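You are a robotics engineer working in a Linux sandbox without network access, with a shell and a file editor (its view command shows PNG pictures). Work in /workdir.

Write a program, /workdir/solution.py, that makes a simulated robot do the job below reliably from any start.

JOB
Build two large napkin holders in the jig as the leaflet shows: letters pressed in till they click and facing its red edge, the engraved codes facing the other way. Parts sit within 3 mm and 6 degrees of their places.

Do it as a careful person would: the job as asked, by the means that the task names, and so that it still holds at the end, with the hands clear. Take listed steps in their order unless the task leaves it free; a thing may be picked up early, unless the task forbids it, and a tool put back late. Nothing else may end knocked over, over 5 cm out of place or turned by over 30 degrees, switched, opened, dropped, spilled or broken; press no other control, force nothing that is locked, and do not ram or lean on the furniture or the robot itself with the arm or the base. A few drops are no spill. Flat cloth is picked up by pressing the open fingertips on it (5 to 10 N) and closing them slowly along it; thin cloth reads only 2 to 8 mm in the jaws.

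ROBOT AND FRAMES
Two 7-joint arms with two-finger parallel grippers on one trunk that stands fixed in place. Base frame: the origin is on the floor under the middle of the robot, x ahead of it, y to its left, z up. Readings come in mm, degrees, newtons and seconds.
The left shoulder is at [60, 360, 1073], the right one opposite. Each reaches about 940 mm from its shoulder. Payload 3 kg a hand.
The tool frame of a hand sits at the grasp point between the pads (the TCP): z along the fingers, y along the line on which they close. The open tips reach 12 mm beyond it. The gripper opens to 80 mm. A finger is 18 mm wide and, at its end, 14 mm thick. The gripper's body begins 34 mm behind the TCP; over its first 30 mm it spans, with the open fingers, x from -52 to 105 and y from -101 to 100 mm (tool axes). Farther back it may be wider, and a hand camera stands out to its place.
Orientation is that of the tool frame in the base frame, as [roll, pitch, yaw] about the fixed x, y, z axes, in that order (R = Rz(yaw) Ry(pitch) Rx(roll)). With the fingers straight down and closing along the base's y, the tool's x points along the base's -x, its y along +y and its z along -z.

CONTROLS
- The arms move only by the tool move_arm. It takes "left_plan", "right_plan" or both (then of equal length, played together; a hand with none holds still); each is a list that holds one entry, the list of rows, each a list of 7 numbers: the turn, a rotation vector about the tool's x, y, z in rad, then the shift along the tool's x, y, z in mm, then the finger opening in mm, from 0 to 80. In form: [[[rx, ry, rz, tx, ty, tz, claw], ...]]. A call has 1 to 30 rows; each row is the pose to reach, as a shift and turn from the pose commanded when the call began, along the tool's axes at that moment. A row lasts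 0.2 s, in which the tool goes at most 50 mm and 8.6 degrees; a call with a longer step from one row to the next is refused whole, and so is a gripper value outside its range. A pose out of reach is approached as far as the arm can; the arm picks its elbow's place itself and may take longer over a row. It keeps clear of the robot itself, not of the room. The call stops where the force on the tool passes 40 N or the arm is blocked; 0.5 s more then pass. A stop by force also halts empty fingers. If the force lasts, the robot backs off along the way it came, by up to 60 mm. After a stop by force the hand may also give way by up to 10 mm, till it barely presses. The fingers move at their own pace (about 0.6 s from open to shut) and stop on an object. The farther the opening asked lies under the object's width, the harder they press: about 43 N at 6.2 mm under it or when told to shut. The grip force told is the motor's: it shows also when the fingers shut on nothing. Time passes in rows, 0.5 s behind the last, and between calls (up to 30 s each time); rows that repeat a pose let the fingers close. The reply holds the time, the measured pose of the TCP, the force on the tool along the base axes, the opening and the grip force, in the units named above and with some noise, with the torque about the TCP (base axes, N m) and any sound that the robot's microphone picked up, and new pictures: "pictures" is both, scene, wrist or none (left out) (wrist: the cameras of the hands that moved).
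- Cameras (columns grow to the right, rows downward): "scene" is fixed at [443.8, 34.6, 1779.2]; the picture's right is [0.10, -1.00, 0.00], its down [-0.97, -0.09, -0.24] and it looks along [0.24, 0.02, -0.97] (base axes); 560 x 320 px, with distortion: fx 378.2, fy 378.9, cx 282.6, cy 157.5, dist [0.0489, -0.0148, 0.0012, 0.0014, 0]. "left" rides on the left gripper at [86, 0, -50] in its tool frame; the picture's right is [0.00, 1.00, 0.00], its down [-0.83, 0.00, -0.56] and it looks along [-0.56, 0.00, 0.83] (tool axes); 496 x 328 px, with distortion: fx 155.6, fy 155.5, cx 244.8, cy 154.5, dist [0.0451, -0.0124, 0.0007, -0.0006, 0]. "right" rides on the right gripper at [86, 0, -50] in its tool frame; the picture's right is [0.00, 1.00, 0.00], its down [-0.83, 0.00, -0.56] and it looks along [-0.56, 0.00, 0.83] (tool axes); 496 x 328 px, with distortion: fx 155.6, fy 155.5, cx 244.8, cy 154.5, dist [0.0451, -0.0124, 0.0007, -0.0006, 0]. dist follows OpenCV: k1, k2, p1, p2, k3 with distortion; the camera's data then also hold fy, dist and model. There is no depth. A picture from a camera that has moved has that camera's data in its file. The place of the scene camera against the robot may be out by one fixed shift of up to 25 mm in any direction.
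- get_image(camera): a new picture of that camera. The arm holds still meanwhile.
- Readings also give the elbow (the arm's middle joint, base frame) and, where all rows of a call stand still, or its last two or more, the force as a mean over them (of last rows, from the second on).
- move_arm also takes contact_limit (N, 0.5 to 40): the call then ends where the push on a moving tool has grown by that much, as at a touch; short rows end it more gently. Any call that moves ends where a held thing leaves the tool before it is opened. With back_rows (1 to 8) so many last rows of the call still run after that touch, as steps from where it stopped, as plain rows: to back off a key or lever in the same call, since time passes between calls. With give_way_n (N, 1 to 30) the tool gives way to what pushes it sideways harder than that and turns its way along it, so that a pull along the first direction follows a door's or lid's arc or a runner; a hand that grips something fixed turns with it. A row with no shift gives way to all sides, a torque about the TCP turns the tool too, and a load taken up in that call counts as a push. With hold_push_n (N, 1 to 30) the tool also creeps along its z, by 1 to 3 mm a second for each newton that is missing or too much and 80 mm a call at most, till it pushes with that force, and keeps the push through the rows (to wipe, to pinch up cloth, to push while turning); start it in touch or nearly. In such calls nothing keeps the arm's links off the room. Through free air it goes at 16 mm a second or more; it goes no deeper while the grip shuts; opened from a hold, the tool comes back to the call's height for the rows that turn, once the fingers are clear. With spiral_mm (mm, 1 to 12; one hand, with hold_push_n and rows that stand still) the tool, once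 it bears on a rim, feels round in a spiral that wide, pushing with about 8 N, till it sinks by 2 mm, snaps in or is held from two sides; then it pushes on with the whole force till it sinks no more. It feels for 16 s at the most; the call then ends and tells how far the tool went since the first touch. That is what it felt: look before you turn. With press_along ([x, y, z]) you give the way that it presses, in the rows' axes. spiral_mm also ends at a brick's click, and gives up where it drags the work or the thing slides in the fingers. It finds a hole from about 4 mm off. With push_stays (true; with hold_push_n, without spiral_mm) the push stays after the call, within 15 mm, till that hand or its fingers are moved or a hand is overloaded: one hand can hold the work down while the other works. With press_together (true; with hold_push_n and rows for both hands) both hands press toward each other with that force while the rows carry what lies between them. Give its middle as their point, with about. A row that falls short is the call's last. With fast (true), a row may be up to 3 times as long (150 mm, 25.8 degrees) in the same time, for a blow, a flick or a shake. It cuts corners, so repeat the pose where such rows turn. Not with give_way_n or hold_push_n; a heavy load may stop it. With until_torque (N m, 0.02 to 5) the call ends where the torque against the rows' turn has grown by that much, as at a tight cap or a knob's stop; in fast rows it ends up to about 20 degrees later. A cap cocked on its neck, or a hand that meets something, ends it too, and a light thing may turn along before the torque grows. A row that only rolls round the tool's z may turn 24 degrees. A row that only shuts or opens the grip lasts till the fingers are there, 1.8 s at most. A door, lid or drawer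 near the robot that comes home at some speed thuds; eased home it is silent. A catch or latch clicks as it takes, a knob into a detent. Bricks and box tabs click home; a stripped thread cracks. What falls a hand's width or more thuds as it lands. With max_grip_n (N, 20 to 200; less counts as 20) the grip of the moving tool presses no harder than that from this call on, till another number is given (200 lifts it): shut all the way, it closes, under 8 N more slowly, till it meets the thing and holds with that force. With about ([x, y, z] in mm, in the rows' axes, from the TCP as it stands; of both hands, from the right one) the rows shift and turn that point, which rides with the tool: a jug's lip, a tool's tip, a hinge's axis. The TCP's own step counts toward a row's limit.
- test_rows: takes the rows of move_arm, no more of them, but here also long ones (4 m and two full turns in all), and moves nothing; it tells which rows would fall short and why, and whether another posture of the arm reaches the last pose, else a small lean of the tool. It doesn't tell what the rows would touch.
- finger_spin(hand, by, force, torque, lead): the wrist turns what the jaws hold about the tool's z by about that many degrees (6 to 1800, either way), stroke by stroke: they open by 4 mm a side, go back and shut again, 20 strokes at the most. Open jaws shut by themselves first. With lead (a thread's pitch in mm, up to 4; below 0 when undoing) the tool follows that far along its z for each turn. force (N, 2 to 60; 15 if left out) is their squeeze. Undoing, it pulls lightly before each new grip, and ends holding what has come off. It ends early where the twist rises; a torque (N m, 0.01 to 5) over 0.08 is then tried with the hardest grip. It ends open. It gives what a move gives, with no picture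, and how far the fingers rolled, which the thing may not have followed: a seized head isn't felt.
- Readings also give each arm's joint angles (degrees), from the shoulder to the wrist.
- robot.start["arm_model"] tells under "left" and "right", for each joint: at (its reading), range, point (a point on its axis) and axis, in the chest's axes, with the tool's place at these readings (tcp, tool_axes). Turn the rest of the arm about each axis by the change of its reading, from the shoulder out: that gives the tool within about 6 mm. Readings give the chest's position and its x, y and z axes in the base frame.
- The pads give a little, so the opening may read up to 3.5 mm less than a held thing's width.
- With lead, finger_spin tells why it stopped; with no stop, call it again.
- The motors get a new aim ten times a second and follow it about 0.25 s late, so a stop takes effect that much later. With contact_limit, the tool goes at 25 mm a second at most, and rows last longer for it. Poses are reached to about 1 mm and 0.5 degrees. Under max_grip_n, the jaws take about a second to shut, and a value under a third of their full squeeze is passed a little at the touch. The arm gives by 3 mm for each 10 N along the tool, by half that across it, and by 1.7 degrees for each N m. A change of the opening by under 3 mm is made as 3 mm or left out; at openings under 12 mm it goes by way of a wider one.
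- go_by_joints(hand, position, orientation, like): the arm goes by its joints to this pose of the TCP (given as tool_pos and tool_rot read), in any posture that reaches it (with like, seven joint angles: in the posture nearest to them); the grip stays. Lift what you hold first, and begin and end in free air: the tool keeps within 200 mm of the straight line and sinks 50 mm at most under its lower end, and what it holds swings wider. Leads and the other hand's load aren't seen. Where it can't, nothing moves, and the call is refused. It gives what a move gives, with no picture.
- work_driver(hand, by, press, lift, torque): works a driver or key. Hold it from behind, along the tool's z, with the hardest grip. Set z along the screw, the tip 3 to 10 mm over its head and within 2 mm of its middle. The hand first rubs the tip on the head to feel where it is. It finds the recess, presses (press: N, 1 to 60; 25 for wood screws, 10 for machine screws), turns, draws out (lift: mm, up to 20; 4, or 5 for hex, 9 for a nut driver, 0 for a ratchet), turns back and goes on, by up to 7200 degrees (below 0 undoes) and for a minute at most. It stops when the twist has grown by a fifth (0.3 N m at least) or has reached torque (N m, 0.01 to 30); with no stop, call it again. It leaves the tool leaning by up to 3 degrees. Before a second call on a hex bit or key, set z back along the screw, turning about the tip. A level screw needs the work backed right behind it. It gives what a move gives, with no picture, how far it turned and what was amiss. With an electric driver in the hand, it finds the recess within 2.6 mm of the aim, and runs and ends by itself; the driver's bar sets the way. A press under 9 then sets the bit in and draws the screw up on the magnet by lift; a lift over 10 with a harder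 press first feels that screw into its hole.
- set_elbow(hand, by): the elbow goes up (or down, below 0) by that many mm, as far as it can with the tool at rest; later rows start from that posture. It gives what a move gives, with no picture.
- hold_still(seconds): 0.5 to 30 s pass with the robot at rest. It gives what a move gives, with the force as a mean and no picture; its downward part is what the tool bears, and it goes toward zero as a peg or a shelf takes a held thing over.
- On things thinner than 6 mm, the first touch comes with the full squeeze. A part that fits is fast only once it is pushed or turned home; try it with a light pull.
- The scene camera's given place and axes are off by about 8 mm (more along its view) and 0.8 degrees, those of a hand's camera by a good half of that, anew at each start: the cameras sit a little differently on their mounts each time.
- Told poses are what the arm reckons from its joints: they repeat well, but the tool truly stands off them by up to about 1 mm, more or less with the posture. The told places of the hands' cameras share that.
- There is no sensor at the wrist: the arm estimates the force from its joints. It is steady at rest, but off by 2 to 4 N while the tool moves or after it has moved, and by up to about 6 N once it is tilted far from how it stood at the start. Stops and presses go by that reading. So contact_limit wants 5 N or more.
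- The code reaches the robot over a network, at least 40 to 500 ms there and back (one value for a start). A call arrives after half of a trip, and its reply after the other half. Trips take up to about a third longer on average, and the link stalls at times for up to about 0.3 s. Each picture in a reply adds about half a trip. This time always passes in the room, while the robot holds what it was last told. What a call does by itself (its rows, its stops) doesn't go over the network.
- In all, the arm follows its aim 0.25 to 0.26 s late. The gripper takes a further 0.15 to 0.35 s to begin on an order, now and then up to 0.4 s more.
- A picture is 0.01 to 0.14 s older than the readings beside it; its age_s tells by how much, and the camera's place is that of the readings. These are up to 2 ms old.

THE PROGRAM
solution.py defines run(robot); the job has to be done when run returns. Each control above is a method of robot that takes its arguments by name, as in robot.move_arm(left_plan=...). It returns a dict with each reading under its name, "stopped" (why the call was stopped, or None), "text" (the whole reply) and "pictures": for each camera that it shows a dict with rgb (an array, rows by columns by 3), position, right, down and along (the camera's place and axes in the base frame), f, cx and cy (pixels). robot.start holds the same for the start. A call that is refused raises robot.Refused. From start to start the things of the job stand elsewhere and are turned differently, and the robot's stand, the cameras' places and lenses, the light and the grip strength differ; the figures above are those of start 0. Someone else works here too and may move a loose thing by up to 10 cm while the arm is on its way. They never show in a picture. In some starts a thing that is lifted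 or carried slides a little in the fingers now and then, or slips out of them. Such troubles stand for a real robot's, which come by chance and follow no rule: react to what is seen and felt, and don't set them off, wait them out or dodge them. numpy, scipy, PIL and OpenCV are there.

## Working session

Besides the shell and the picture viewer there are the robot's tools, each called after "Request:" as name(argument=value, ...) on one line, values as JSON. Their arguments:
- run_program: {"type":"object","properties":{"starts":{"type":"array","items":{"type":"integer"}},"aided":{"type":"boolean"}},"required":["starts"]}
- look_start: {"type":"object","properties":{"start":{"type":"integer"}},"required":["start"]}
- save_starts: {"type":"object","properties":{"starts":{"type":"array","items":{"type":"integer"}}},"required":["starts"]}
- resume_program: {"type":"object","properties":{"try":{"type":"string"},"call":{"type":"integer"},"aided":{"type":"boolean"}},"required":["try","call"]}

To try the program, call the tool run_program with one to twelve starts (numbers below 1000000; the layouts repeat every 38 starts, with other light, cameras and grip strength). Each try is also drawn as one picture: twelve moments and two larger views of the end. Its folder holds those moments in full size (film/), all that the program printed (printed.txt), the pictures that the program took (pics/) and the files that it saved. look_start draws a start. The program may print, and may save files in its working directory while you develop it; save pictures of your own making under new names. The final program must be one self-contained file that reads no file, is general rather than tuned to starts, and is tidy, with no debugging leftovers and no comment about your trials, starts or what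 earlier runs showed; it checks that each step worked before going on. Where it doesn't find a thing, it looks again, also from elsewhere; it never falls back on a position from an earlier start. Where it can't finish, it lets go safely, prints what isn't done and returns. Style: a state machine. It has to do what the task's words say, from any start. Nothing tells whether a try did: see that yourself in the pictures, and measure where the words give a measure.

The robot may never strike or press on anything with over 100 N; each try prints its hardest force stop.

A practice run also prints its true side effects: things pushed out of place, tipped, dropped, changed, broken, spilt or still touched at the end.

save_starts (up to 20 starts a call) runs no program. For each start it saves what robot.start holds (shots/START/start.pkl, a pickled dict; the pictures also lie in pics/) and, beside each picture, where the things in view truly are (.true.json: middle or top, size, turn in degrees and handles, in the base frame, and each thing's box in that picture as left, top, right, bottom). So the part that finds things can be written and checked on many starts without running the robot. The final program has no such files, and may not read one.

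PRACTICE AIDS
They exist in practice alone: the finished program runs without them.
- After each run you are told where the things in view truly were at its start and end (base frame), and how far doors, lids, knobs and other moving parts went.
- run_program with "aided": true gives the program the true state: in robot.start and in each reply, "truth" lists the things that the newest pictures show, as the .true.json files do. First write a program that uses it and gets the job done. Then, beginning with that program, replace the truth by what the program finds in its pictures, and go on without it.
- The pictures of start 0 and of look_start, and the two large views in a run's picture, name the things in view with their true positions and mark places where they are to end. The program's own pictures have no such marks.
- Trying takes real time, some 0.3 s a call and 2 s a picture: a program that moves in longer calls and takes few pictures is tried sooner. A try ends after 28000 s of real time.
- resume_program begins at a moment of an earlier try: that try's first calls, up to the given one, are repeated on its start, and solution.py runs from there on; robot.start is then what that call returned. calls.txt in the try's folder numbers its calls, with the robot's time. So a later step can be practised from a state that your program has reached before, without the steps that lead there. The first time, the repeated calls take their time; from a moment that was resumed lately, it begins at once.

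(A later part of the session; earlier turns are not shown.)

```bash
cd /workdir && wc -l src/*.py dev/*.py dev/*.sh && cat src/1_geometry.py src/2_vision.py
```

```text
   156 src/1_geometry.py
   247 src/2_vision.py
   176 src/3_arm.py
   308 src/4_job.py
   204 src/5_chars.py
    17 dev/all.py
    32 dev/ba.py
    31 dev/base.py
    84 dev/c0.py
   113 dev/c1.py
    66 dev/cam.py
    29 dev/clear.py
     6 dev/d36.py
    49 dev/dbg.py
     6 dev/e1.py
    15 dev/e10.py
     3 dev/e11.py
    15 dev/e2.py
    34 dev/e3.py
    27 dev/e4.py
    30 dev/e5.py
    21 dev/e6.py
    39 dev/e7.py
    18 dev/e8.py
    11 dev/e9.py
    38 dev/h1.py
    45 dev/h2.py
    17 dev/ik.py
     5 dev/kin.py
    34 dev/lib.py
    10 dev/p1.py
    14 dev/p2.py
     6 dev/p3.py
    33 dev/p4.py
    19 dev/reach.py
     3 dev/rs.py
     1 dev/s.py
     1 dev/s36.py
    31 dev/shapes.py
     7 dev/sheet.py
     8 dev/soft.py
     3 dev/st.py
    10 dev/t1.py
    17 dev/t2.py
    42 dev/trace.py
    32 dev/x1.py
    42 dev/x2.py
    30 dev/x3.py
    13 dev/x4.py
    19 dev/x5.py
    47 dev/x6.py
     3 dev/mk.sh
     3 dev/n.sh
  2270 total
"""Builds two napkin holders in the jig, each kit with the arm on its side.

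Lengths are in mm and angles in degrees. Poses are 4 x 4 matrices. The frame of a part has u to
the right and v upward as one reads it, and w out of its face, in which the origin lies. The
jig's frame has u to the right, v away from the red edge and w up from the pockets' floor.
"""
from dataclasses import dataclass

import cv2
import numpy as np
from scipy.ndimage import gaussian_filter1d, map_coordinates
from scipy.spatial.distance import cdist
from scipy.spatial.transform import Rotation


# ---------------------------------------------------------------- poses

def shift(x=0.0, y=0.0, z=0.0):
    pose = np.eye(4)
    pose[:3, 3] = x, y, z
    return pose


def turn(axes, degrees):
    pose = np.eye(4)
    pose[:3, :3] = Rotation.from_euler(axes, degrees, degrees=True).as_matrix()
    return pose


def from_vector(vector):
    """The pose of a rotation vector in degrees followed by a shift."""
    pose = shift(*vector[3:6])
    pose[:3, :3] = cv2.Rodrigues(np.radians(vector[:3]))[0]
    return pose


def to_vector(pose):
    return np.r_[Rotation.from_matrix(pose[:3, :3]).as_rotvec(degrees=True), pose[:3, 3]]


inv = np.linalg.inv


def apply(pose, points):
    return np.asarray(points, float) @ pose[:3, :3].T + pose[:3, 3]


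def gap(a, b):
    """Distance and angle between two poses."""
    vector = to_vector(inv(a) @ b)
    return np.linalg.norm(vector[3:]), np.linalg.norm(vector[:3])


def raised(pose, by):
    return shift(z=by) @ pose


def at_height(pose, z):
    return raised(pose, z - pose[2, 3])


def heading(pose):
    return np.degrees(np.arctan2(pose[1, 0], pose[0, 0]))


def levelled(pose):
    return shift(*pose[:3, 3]) @ turn('z', heading(pose))


# ---------------------------------------------------------------- the parts

def box(u, v, width, height):
    """A rectangle, clockwise."""
    return [(u + a * width / 2, v + b * height / 2) for a, b in ((-1, 1), (1, 1), (1, -1), (-1, -1))]


def oval(u, v, half_width, half_height):
    """An ellipse, counter-clockwise."""
    return [(u + half_width * np.cos(a), v + half_height * np.sin(a)) for a in np.arange(12) * np.pi / 6]


def mirrored(half):
    """A clockwise outline from its right half."""
    return list(half) + [(-u, v) for u, v in reversed(half)]


class Shape:
    """A flat face: bright inside its clockwise outlines and dark inside the others.

    `channel` names the colour that it is bright in. With `bright_walls` its sides have that
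    colour too, so that only the edges which face away from a camera tell where it is.
    """

    def __init__(self, outlines, step, holes=(), margin=4.0, channel='wood', bright_walls=False):
        self.outlines = [np.array(outline, float) for outline in outlines]
        self.holes = np.array([(u, v, 0.0) for u, v in holes]).reshape(-1, 3)
        self.half = np.abs(np.vstack(self.outlines)).max(0)
        self.margin, self.channel, self.bright_walls = margin, channel, bright_walls
        points, tangents = [], []
        for outline in self.outlines:
            for a, b in zip(outline, np.roll(outline, -1, 0)):
                length = np.linalg.norm(b - a)
                inset = 0.8 if length > 5 else 0.0
                count = max(1, round((length - 2 * inset) / step))
                for t in inset + (np.arange(count) + 0.5) / count * (length - 2 * inset):
                    points.append([*(a + (b - a) * t / length), 0.0])
                    tangents.append([*((b - a) / length), 0.0])
        self.points, self.tangents = np.array(points), np.array(tangents)

    def template(self, scale, angle):
        """The face as drawn at so many pixels a mm, and the mask of it and its margin."""
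        outlines = [o @ turn('z', angle)[:2, :2].T * (scale, -scale) for o in self.outlines]
        half = np.ceil(np.abs(np.vstack(outlines)).max(0) + self.margin * scale).astype(int)
        size = 4 * (2 * half + 1)
        face = np.zeros(size[::-1], np.uint8)
        cv2.fillPoly(face, [np.round(4 * (o + half) + 1.5).astype(np.int32) for o in outlines], 255)
        face = cv2.resize(face, None, fx=0.25, fy=0.25, interpolation=cv2.INTER_AREA)
        mask = np.zeros_like(face)
        hull = cv2.convexHull(np.round(np.vstack(outlines) + half).astype(np.int32))
        cv2.fillPoly(mask, [hull], 1)
        cv2.polylines(mask, [hull], True, 1, max(1, round(2 * self.margin * scale)))
        return face.astype(np.float32) / 255, mask.astype(np.float32)


THICKNESS = 5.5                 # plates and characters
PIN_LENGTH = 4.5
FOOT_THICKNESS, FOOT_WIDTH = 9.0, 58.0
SLOT_U, SLOT_V = 42.0, 22.3
PLATE_TOP, SHOULDER, TAB_END = 55.9, -47.4, -55.9
POCKET_U, FENCE_HEIGHT = 95.0, 5.0

PLATE_OUTLINE = mirrored([(63, PLATE_TOP), (69, 54.3), (73.4, 49.9), (75, 43.9), (75, SHOULDER),
                          (55.5, SHOULDER), (55.5, TAB_END), (28.5, TAB_END), (28.5, SHOULDER)])
DRILLED = Shape([PLATE_OUTLINE], 3.0, holes=[
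    (-35.75, 49.1), (-5.9, 0.25), (1.85, 49.1), (36.8, 0.15), (-26.15, -9.3),
    (-20.15, -32.45), (-8.75, -8.85), (4.2, -31.65), (18.85, -9.3), (24.85, -32.45)])
ENGRAVED = Shape([PLATE_OUTLINE], 3.0)
FOOT = Shape([box(0, 0, 150, FOOT_WIDTH)] + [
    box(a * SLOT_U, b * SLOT_V, 27.2, 5.6)[::-1] for a in (-1, 1) for b in (-1, 1)], 2.5)
FENCES = Shape([fence for a in (-1, 1) for b in (-1, 1) for fence in (
    box(a * 63.6, b * 33.5, 23.4, 6.4), box(a * 79.7, b * 24.5, 6.2, 24.6))], 2.5, bright_walls=True)
RED_EDGE = Shape([box(0, 0, 378, 11.6)], 4.0, margin=8.0, channel='red')
LETTER_K = Shape([[(-17.3, 26.2), (-4.9, 26.2), (-4.9, 7.2), (4.1, 26.2), (17.0, 26.2), (5.4, 2.6),
                   (17.3, -26.3), (4.1, -26.3), (-3.0, -8.0), (-4.9, -11.8), (-4.9, -26.3),
                   (-17.3, -26.3)]], 1.2)
LETTER_N = Shape([[(-19.3, 26.2), (-3.8, 26.2), (5.3, -1.5), (5.3, 26.2), (19.3, 26.2), (19.3, -26.2),
                   (3.8, -26.2), (-5.3, 1.5), (-5.3, -26.2), (-19.3, -26.2)]], 1.2)
DIGIT_5 = Shape([[(-10.0, 13.85), (9.0, 13.85), (9.0, 9.3), (-3.75, 9.3), (-3.75, 3.3), (-1.1, 4.0),
                  (1.8, 4.1), (5.3, 3.4), (8.2, 1.2), (9.8, -1.9), (10.1, -4.9), (9.7, -8.0),
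                  (7.6, -11.3), (4.3, -13.3), (0.3, -13.9), (-4.0, -13.3), (-7.1, -11.6), (-9.2, -8.9),
                  (-9.8, -6.0), (-4.2, -5.9), (-2.6, -8.2), (0.1, -9.3), (2.8, -8.0), (4.2, -4.8),
                  (2.9, -1.6), (0.4, -0.5), (-2.2, -1.2), (-4.1, -2.8), (-10.0, -2.8)]], 1.0)
DIGIT_8 = Shape([mirrored([(1.5, 13.85), (4.15, 13.35), (7.4, 11.45), (9.3, 8.7), (9.65, 5.6), (8.9, 3.05),
                           (7.1, 0.7), (9.2, -1.85), (10.2, -5.45), (9.45, -8.9), (7.4, -11.65),
                           (4.3, -13.35), (1.5, -13.85)]),
                 oval(0, 5.9, 3.55, 3.3), oval(0, -5.2, 3.85, 4.05)], 1.0)


# ---------------------------------------------------------------- vision

BARS = [cv2.line(np.zeros((17, 17), np.uint8), (8 - a, 8 - b), (8 + a, 8 + b), 1) for a, b in (
    (8, 0), (8, 3), (6, 6), (3, 8), (0, 8), (-3, 8), (-6, 6), (-8, 3))]


def camera_pose(picture):
    pose = shift(*picture['position'])
    pose[:3, :3] = Rotation.from_matrix(np.array([picture['right'], picture['down'], picture['along']], float).T).as_matrix()
    return pose


class View:
    """A picture with its camera's told pose, which `mount` corrects in the camera's own axes."""

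    def __init__(self, picture, told, mount=np.eye(4), tool=None, opening=80.0):
        self.told, self.mount, self.tool = told, mount, tool
        self.focal = np.array([picture['f'], picture.get('fy', picture['f'])])
        self.centre = np.array([picture['cx'], picture['cy']])
        self.dist = picture.get('dist', np.zeros(5))
        self.rgb = np.asarray(picture['rgb'], np.float32) / 255
        red, green, blue = np.moveaxis(self.rgb, 2, 0)
        self.light = (red + green) / 2
        self.wood = np.minimum(red, green) - 0.8 * blue
        self.red = red - np.maximum(green, blue)
        self.free = np.zeros(red.shape, np.uint8)
        self.free[2:-2, 2:-2] = 1
        if tool is not None:
            self._mask_hand(opening)

    def _mask_hand(self, opening):
        def block(*sections):
            points = [(a * x, side * (opening / 2 + y), z) for x, ys, z in sections for y in ys for a in (-1, 1)]
            cv2.fillPoly(self.free, [cv2.convexHull(np.round(self.project(apply(self.tool, points))).astype(np.int32))], 0)

        for side in (-1, 1):
            block((9.5, (0, 14.5), 12), (9.5, (0, 14.5), -9))
            block((9.5, (7, 14.5), -9), (12, (12, 31), -36))
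        self.free[int(self.project(apply(self.tool, (34, 0, -34)))[1]):] = 0

    @property
    def pose(self):
        return self.told @ self.mount

    def project(self, points, pose=None):
        """Pixels of points in the base frame; those out of sight land far outside the picture."""
        pose = self.pose if pose is None else pose
        q = (points - pose[:3, 3]) @ pose[:3, :3]
        depth = np.maximum(q[..., 2], 1.0)
        x, y = q[..., 0] / depth, q[..., 1] / depth
        k1, k2, p1, p2 = self.dist[:4]
        r = np.minimum(x * x + y * y, 4.0)
        radial = 1 + k1 * r + k2 * r * r
        pixels = np.stack([x * radial + 2 * p1 * x * y + p2 * (r + 2 * x * x),
                           y * radial + p1 * (r + 2 * y * y) + 2 * p2 * x * y], -1) * self.focal + self.centre
        return np.where(((q[..., 2] > 1) & (r < 4))[..., None], pixels, -1e3)

    def sees(self, pixels):
        return map_coordinates(self.free, [pixels[..., 1], pixels[..., 0]], order=0) > 0

    def flatten(self, channel, plane, half, scale):
        """A channel as it lies on a plane, v upward, and where it is seen."""
        n = np.round(np.array(half) * scale).astype(int)
        u, v = np.meshgrid(np.arange(-n[0], n[0] + 1) / scale, np.arange(n[1], -n[1] - 1, -1) / scale)
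        pixels = self.project(apply(plane, np.dstack([u, v, 0 * u]))).astype(np.float32)
        return cv2.remap(channel, pixels, None, cv2.INTER_LINEAR), cv2.remap(self.free, pixels, None, cv2.INTER_NEAREST) > 0

    def search(self, shape, plane, reach, angles=(0,), scale=1.0):
        """Matches of a shape on a plane, within reach of its origin: (score, pose), best first."""
        image, seen = self.flatten(getattr(self, shape.channel), plane, [reach + np.hypot(*shape.half) + shape.margin + 2] * 2, scale)
        seen = seen.astype(np.float32)
        image = image * seen
        middle = np.array(image.shape) // 2
        n = int(reach * scale)
        window = np.s_[middle[0] - n:middle[0] + n + 1, middle[1] - n:middle[1] + n + 1]
        scores = []
        for angle in angles:
            face, mask = shape.template(scale, angle)
            face = cv2.GaussianBlur(face, (0, 0), 0.7) * mask
            count, t, tt, i, ii, it = (cv2.filter2D(a, -1, b)[window].astype(float) for a, b in (
                (seen, mask), (seen, face), (seen, face * face), (image, mask), (image * image, mask), (image, face)))
            count = np.maximum(count, 1)
            spread = np.maximum(tt - t * t / count, 0.02 * count) * (np.maximum(ii - i * i / count, 0) + 0.01 ** 2 * count)
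            scores.append((it - t * i / count) / np.sqrt(spread) * np.minimum(1, count / mask.sum() / 0.8))
        best, which = np.max(scores, 0), np.argmax(scores, 0)
        matches = []
        for _ in range(4):
            row, column = np.unravel_index(best.argmax(), best.shape)
            matches.append((best[row, column], plane @ shift((column - n) / scale, (n - row) / scale) @ turn('z', angles[which[row, column]])))
            cv2.circle(best, (int(column), int(row)), int(shape.half.min() * scale), -1.0, -1)
        return matches

    def edges(self, shape, pose, reach, chosen):
        """Where the outline's points are seen: (points, pixels, normals, weights) and how many were sought."""
        points = shape.points[chosen]
        pixels = self.project(apply(pose, points))
        along = self.project(apply(pose, points + 0.5 * shape.tangents[chosen])) - pixels
        along /= np.linalg.norm(along, axis=1, keepdims=True) + 1e-9
        normals = np.c_[along[:, 1], -along[:, 0]]
        offsets = np.arange(-reach - 1.5, reach + 1.51, 0.25)
        rays = pixels[:, None] + offsets[None, :, None] * normals[:, None]
        visible = self.sees(pixels) & self.sees(pixels - 2 * normals) & self.sees(pixels + normals)
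        if shape.bright_walls:
            visible &= np.cross(shape.tangents[chosen], apply(inv(pose), self.pose[:3, 3]) - points)[:, 2] < 5
        image = getattr(self, shape.channel)
        profile = np.mean([map_coordinates(image, np.moveaxis((rays + d * along[:, None])[..., ::-1], 2, 0), order=1, mode='nearest')
                           for d in (-0.7, 0, 0.7)], 0)
        fall = -4 * gaussian_filter1d(profile, 2.2, axis=1, order=1, mode='nearest')
        peak = 6 + (fall * np.exp(-0.5 * (offsets / (1.2 * reach)) ** 2))[:, 6:-6].argmax(1)
        rows = np.arange(len(points))
        for _ in range(2):
            peak += np.sign(fall[rows, peak + 1] - fall[rows, peak - 1]).astype(int) * (
                np.maximum(fall[rows, peak + 1], fall[rows, peak - 1]) > fall[rows, peak])
        a, b, c = (fall[rows, peak + k] for k in (-1, 0, 1))
        offset = offsets[peak] + 0.125 * (c - a) / np.maximum(2 * b - a - c, 1e-6)
        strong = np.percentile(b[visible], 75) if visible.any() else 1.0
        found = visible & (b >= np.maximum(a, c)) & (b > max(0.012, 0.25 * strong))
        seen = pixels + offset[:, None] * normals
        return (points[found], seen[found], normals[found], np.minimum(b[found] / strong, 1)), visible.sum()

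    def spots(self, points, pose, reach):
        """Where dark holes are seen, in the form of `edges`, as two marks each."""
        found, seen = [], []
        for point, pixel in zip(points, self.project(apply(pose, points))):
            radius = 1.6 * self.focal[0] / np.linalg.norm(apply(pose, point) - self.pose[:3, 3])
            n = int(reach + radius + 5)
            if not self.sees(pixel + np.array(box(0, 0, 2 * radius + 5, 2 * radius + 5))).all():
                continue
            corner = np.round(pixel) - n
            patch = cv2.getRectSubPix(self.light, (2 * n + 1, 2 * n + 1), tuple(np.round(pixel)))
            dark = 1 - patch / np.maximum(cv2.morphologyEx(cv2.GaussianBlur(patch, (0, 0), 0.7), cv2.MORPH_CLOSE, np.ones((int(radius + 3) * 2 + 1,) * 2)), 0.02)
            grid = np.dstack(np.meshgrid(np.arange(2 * n + 1), np.arange(2 * n + 1)))
            smooth = cv2.GaussianBlur(dark, (0, 0), 0.5 * radius)
            at = grid.reshape(-1, 2)[(smooth * (np.linalg.norm(grid - n, axis=2) <= reach + 1)).argmax()]
            depth = dark[at[1], at[0]]
            if depth < 0.2:
                continue
            for _ in range(3):
                weight = np.clip(dark - 0.4 * depth, 0, None) * (np.linalg.norm(grid - at, axis=2) < radius + 2)
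                at = (weight[..., None] * grid).sum((0, 1)) / weight.sum()
            found += [point] * 2
            seen += [corner + at] * 2
        return (np.reshape(found, (-1, 3)), np.reshape(seen, (-1, 2)), np.tile(np.eye(2), (len(found) // 2, 1)), np.full(len(found), 6.0))

    def match_holes(self, holes, guess, reach, spread):
        """The pose near the guess at which a pattern of holes falls on dark dots."""
        scale, half = 2.0, np.abs(holes[:, :2]).max(0) + reach + 8
        image, seen = self.flatten(self.light, guess, half, scale)
        around = cv2.morphologyEx(cv2.GaussianBlur(image, (0, 0), 1.0), cv2.MORPH_CLOSE, np.ones((17, 17)))
        dark = cv2.GaussianBlur(1 - image / np.maximum(around, 0.02), (0, 0), 1.6)
        dark -= np.max([cv2.morphologyEx(dark, cv2.MORPH_OPEN, bar) for bar in BARS], 0)
        dark *= cv2.erode(seen.astype(np.uint8), np.ones((9, 9)))
        rows, columns = np.nonzero((dark == cv2.dilate(dark, np.ones((9, 9)))) & (dark > 0.08))
        if len(rows) < 3:
            return guess
        dots = np.c_[columns - image.shape[1] // 2, image.shape[0] // 2 - rows, 0 * rows] / scale
        worth = np.minimum(dark[rows, columns] / 0.25, 1)

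        def merit(pose):
            return (worth * np.exp(-(cdist(apply(pose, holes), dots) / 3) ** 2)).max(1).sum()

        turned = [turn('z', angle) for angle in np.arange(-12, 13, 3)]
        tries = [shift(*(dot - hole)) @ pose for pose in turned for hole in apply(pose, holes) for dot in dots
                 if np.linalg.norm(dot - hole) <= reach]
        if not tries:
            return guess
        distances = cdist(apply(max(tries, key=merit), holes), dots)
        paired = distances.min(1) < 5
        pixels = self.project(apply(guess, dots[distances.argmin(1)[paired]]))
        x = np.zeros(6)
        for tolerance in (50.0, 2.0):
            x = solve(lambda x: (pixels - self.project(apply(guess @ from_vector(x), holes[paired]))).ravel(), np.ones(pixels.size), x, spread, tolerance)
        return guess @ from_vector(x)

    def misses(self, marks, pose, camera=None):
        points, pixels, normals, _ = marks
        return ((pixels - self.project(apply(pose, points), camera)) * normals).sum(1)


def solve(misses, weights, start, spread, scale):
    """Robust least squares. `spread` is how far each unknown may be expected to lie from zero."""
    x, spread = np.array(start, float), np.asarray(spread, float)
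    for _ in range(4):
        r = misses(x)
        slopes = np.array([(misses(x + step) - r) * 100 for step in np.eye(len(x)) / 100]).T
        w = weights / (1 + (r / scale) ** 2) ** 2 / 0.3 ** 2
        x -= np.linalg.solve(slopes.T @ (w[:, None] * slopes) + np.diag(spread ** -2), slopes.T @ (w * r) + x / spread ** 2)
    return x


FLAT = (0.02, 0.02, 10, 10, 10, 0.02)           # spreads: turns about and shifts along u, v, w
LYING = (0.15, 0.15, 10, 10, 10, 0.5)
FREE = (3, 3, 10, 10, 10, 4)


class Fit:
    """The pose of a shape from its edges and holes in views, and the share of them that agree."""

    def __init__(self, shape, views, guess, spread=LYING, reach=4.0, where=None, holes=None):
        chosen = np.ones(len(shape.points), bool) if where is None else where(shape.points, shape.tangents)
        holes = shape.holes if holes is None else holes
        x = np.zeros(7)
        for r in [r for r in (10.0, 6.0, 4.0, 2.5) if r <= reach] + [1.5, 1.5]:
            pose = guess @ from_vector(x)
            edges, sought = zip(*(view.edges(shape, pose, r, chosen) for view in views))
            spots = [view.spots(holes if r <= 4 else holes[:0], pose, r) for view in views]
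            self.marks = [tuple(np.concatenate(pair) for pair in zip(e, s)) for e, s in zip(edges, spots)]
            is_edge = np.concatenate([np.r_[np.ones(len(e[0])), np.zeros(len(s[0]))] for e, s in zip(edges, spots)])

            def misses(x):
                pose = guess @ from_vector(x)
                return np.concatenate([view.misses(m, pose) for view, m in zip(views, self.marks)]) - x[6] * is_edge

            x = solve(misses, np.concatenate([m[3] for m in self.marks]), x, (*spread, 0.15), 0.5 * r)
        self.pose, self.bloom = guess @ from_vector(x), x[6]
        good = np.abs(misses(x)) < 0.7
        self.share = (good * is_edge).sum() / max(sum(sought), 0.3 * chosen.sum() * len(views), 1)
        self.holes = int((good * (1 - is_edge)).sum()) // 2
        self.scatter = np.median(np.abs(misses(x))) if len(good) else np.inf


def fit_drilled(view, guess, reach=15.0, spread=FREE):
    return Fit(DRILLED, [view], view.match_holes(DRILLED.holes, guess, reach, spread), spread, 2.5)


def calibrate(sightings):
    """The mount that makes views agree, and the scatter in pixels that is left.

    `sightings` holds (shape, view, fit) of things that lie flat and still. Each view may also be
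    a little off by itself, as the arm's told poses are.
    """
    poses = {shape: levelled(fit.pose) for shape, _, fit in sightings}
    views = list(dict.fromkeys(view for _, view, _ in sightings))

    def misses(x):
        mount, *errors = [from_vector(vector) for vector in x[1:].reshape(-1, 6)]
        things = {shape: pose @ error for (shape, pose), error in zip(poses.items(), errors)}
        cameras = {view: view.told @ error @ mount for view, error in zip(views, errors[len(poses):])}
        return np.concatenate([view.misses(fit.marks[0], things[shape], cameras[view]) for shape, view, fit in sightings]) - x[0]

    spread = (0.5,) + (0.4, 0.4, 0.4, 4, 4, 4) + (0.1, 0.1, 10, 10, 10, 10) * len(poses) + (0.07, 0.07, 0.07, 0.35, 0.35, 0.35) * len(views)
    x = np.zeros(len(spread))
    for scale in (20.0, 0.7):
        x = solve(misses, 0.2 * np.concatenate([fit.marks[0][3] for *_, fit in sightings]), x, spread, scale)
    return from_vector(x[1:7]), np.median(np.abs(misses(x)))
```

```bash
cd /workdir && cat src/3_arm.py
```

```text
# ---------------------------------------------------------------- the arms

class Failed(Exception):
    """A step did not work."""


AHEAD = turn('z', -90)          # a frame in which v points away from the robot
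TRAVEL_HEIGHT = 905.0
LONGEST_STRETCH = 715.0
WRIST_DOWN = (20, 25, 0, 110, 0, 60, -120)          # postures, as joint angles
WRIST_AHEAD = (30, 20, -8, 125, -135, 40, -15)
WOBBLE = [shift(*(2.0 * (1 - k / 17) * np.array([np.cos(2.1 * k), np.sin(2.1 * k), (-1) ** k]))) for k in range(18)]


def by_corner(pose, side):
    """The tool's pose that puts a corner of the fingertips, toward the camera (1) or away from it (-1), at `pose`."""
    return pose @ shift(-9 * side, 0, -12)


def line(start, end, step=45.0, angle=8.0):
    """Evenly spaced poses after `start`, up to `end`."""
    distance, degrees = gap(start, end)
    count = max(1, int(np.ceil(max(distance / step, degrees / angle))))
    vector = to_vector(inv(start) @ end)
    return [start @ from_vector(vector * k / count) for k in range(1, count + 1)]


class Arm:
    """One arm. `aim` is the pose last commanded and `pose` the one last measured."""

    def __init__(self, robot, side):
        self.robot, self.side = robot, side
        self.sign = 1 if side == 'left' else -1
        self.shoulder = np.add(robot.start['chest position'], robot.start['arm_model'][side]['point'][0])
        self.mount = np.eye(4)
        self.claw, self.clicks = 80.0, 0
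        self.read(robot.start)
        self.aim = self.pose
        self.camera = inv(self.pose) @ camera_pose(robot.start['pictures'][side])

    def read(self, reply):
        self.pose = shift(*reply[f'{self.side}_tool_pos']) @ turn('xyz', reply[f'{self.side}_tool_rot'])
        self.force = np.array(reply[f'{self.side}_ft_force'])
        self.opening = reply[f'{self.side}_gripper_width']
        self.joints = np.array(reply[f'{self.side}_joint angles'])
        self.stopped, self.pictures = reply['stopped'], reply.get('pictures')
        self.clicks += 'snap' in reply['text']

    def hand(self, yaw=0.0, tilt=0.0, lean=0.0):
        """An orientation in a frame with w up. At zero the fingers point down and close along u,
        with the camera toward v. Yaw turns the camera outward, lean tips the fingers inward and
        tilt tips them toward v."""
        return turn('zyx', (self.sign * yaw, -self.sign * lean, tilt)) @ turn('xz', (180, 90))

    def pinch(self, u, v, depth, tilt):
        """The tool's pose on a face: closing along u, its lowest edge at (u, v) and that deep."""
        return by_corner(shift(u, v, -depth) @ self.hand(0, tilt), 1 if tilt < 0 else -1)

    def attitude(self, pose):
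        """How far the fingers are swung from straight down, as a rotation vector, and the yaw."""
        axis = np.cross((0, 0, -1), pose[:3, 2])
        swing = axis / (np.linalg.norm(axis) + 1e-12) * np.degrees(np.arccos(np.clip(-pose[2, 2], -1, 1)))
        yaw = self.sign * heading(inv(from_vector(np.r_[swing, 0, 0, 0])) @ pose)
        return np.r_[swing, (yaw + 55) % 360 - 55]

    def stretch(self, pose):
        """The distance from the shoulder to the wrist at this pose."""
        to_wrist = apply(inv(pose), self.shoulder) + (0, 0, 207)
        return np.hypot(to_wrist[2], np.hypot(*to_wrist[:2]) - 88)

    def least_tilt(self, pose_at, start=0.0, limit=LONGEST_STRETCH - 10):
        """The smallest tilt from `start` on at which the arm reaches `pose_at(tilt)`."""
        for tilt in np.arange(start, 70, 0.5):
            if self.stretch(pose_at(tilt)) <= limit:
                return tilt
        raise Failed(f'the {self.side} arm cannot reach that far')

    def play(self, poses, claw=None, **options):
        """Goes through the poses, with one opening or one for each. False if something stopped the arm."""
        claws = np.broadcast_to(self.claw if claw is None else claw, len(poses))
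        for k in range(0, len(poses), 20):
            part = poses[k:k + 20]
            vectors = [to_vector(inv(self.aim) @ pose) for pose in part]
            rows = [[float(x) for x in (*np.radians(v[:3]), *v[3:], c)] for v, c in zip(vectors, claws[k:])]
            self.claw = rows[-1][-1]
            self.read(self.robot.move_arm(**{f'{self.side}_plan': [rows]}, **options))
            if self.stopped:
                self.aim = self.pose
                return False
            self.aim = part[-1]
        return True

    def move(self, *targets, step=45.0, angle=8.0):
        """Goes through free air, and checks that it got there."""
        for _ in range(2):
            poses = [p for a, b in zip((self.aim,) + targets, targets) for p in line(a, b, step, angle)]
            if not self.play(poses + poses[-1:]):
                break
            distance, degrees = gap(self.aim, self.pose)
            if distance < 6 and degrees < 2:
                return
            note('off', to_vector(inv(self.aim) @ self.pose))
            self.aim, targets = self.pose, targets[-1:]
        raise Failed(f'the {self.side} arm did not get to its pose ({self.stopped or "out of reach"})')

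    def sweep(self, target):
        """Goes straight to the target and turns the way round that the wrist allows."""
        a, b = (np.r_[self.attitude(pose), pose[:3, 3]] for pose in (self.aim, target))
        count = int(max(np.linalg.norm((b - a)[:3]) + abs(b[3] - a[3]), np.linalg.norm((b - a)[4:]) / 5.5) / 8) + 1
        steps = [a + (b - a) * k / count for k in range(1, count)]
        self.move(*[from_vector(np.r_[x[:3], x[4:]]) @ AHEAD @ self.hand(x[3]) for x in steps], target)

    def repose(self, target, posture):
        """Goes by the joints to the target, in the posture nearest to the given one."""
        angles = Rotation.from_matrix(target[:3, :3]).as_euler('xyz', degrees=True)
        self.read(self.robot.go_by_joints(hand=self.side, position=target[:3, 3].tolist(),
                                          orientation=angles.tolist(), like=list(posture)))
        self.aim = self.pose if self.stopped else target
        if self.stopped:
            raise Failed(f'the {self.side} arm was stopped ({self.stopped})')

    def travel(self, target, height=TRAVEL_HEIGHT):
        """Goes up, across and down."""
        if self.aim[2, 3] < height - 1:
            self.move(at_height(self.aim, height))
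        self.sweep(at_height(target, max(height, target[2, 3])))
        if target[2, 3] < height:
            self.move(target)

    def park(self):
        self.travel(shift(430, self.sign * 370, 1000) @ AHEAD @ self.hand(45))

    def lean(self, target, step=1.5):
        """Goes toward a target that lies a little inside something. Gives the pose at which it rests."""
        self.play(line(self.aim, target, step, 2.0) + [target] * 2)
        return self.pose

    def settle(self, target, tolerance=0.35):
        """Comes to rest at the target in fading wobbles, which free the joints of their friction.
        What is left of the error is the arm's sag, and goes into `aim`."""
        errors = []
        for k in range(6):
            self.move(*[target @ wobble for wobble in WOBBLE])
            error = self.pose[:3, 3] - target[:3, 3]
            errors.append(error.round(1))
            if gap(self.pose, target)[1] > 0.7:
                self.aim = self.pose
            elif (np.abs(error) < tolerance).all():
                break
            else:
                self.aim = shift(*error / (k + 1)) @ self.aim
        if k > 2: note('settle', *errors)

    def grip(self, opening, force=200):
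        """Opens or shuts the fingers and gives the opening that they came to."""
        self.play([self.aim] * 3, opening, max_grip_n=force)
        return self.opening

    def expect(self, width, what):
        """Checks that the fingers hold something of that width."""
        if not width - 3.5 < self.opening < width + 2:
            raise Failed(f'the {self.side} hand does not hold the {what}')

    def over(self, place, distance=130.0, yaw=0.0, tilt=20.0, lean=0.0):
        """A pose from which the camera sees the place beside the fingers."""
        def pose_at(t):
            return place @ self.hand(yaw, t, lean) @ shift(0.33 * distance - 86, 0, 50 - 0.95 * distance)

        return pose_at(self.least_tilt(pose_at, tilt, LONGEST_STRETCH - 20))

    def look(self):
        """Comes to rest and takes a picture."""
        self.play([self.aim], pictures='wrist')
        return View(self.pictures[self.side], self.pose @ self.camera, self.mount, self.pose, self.opening)
```

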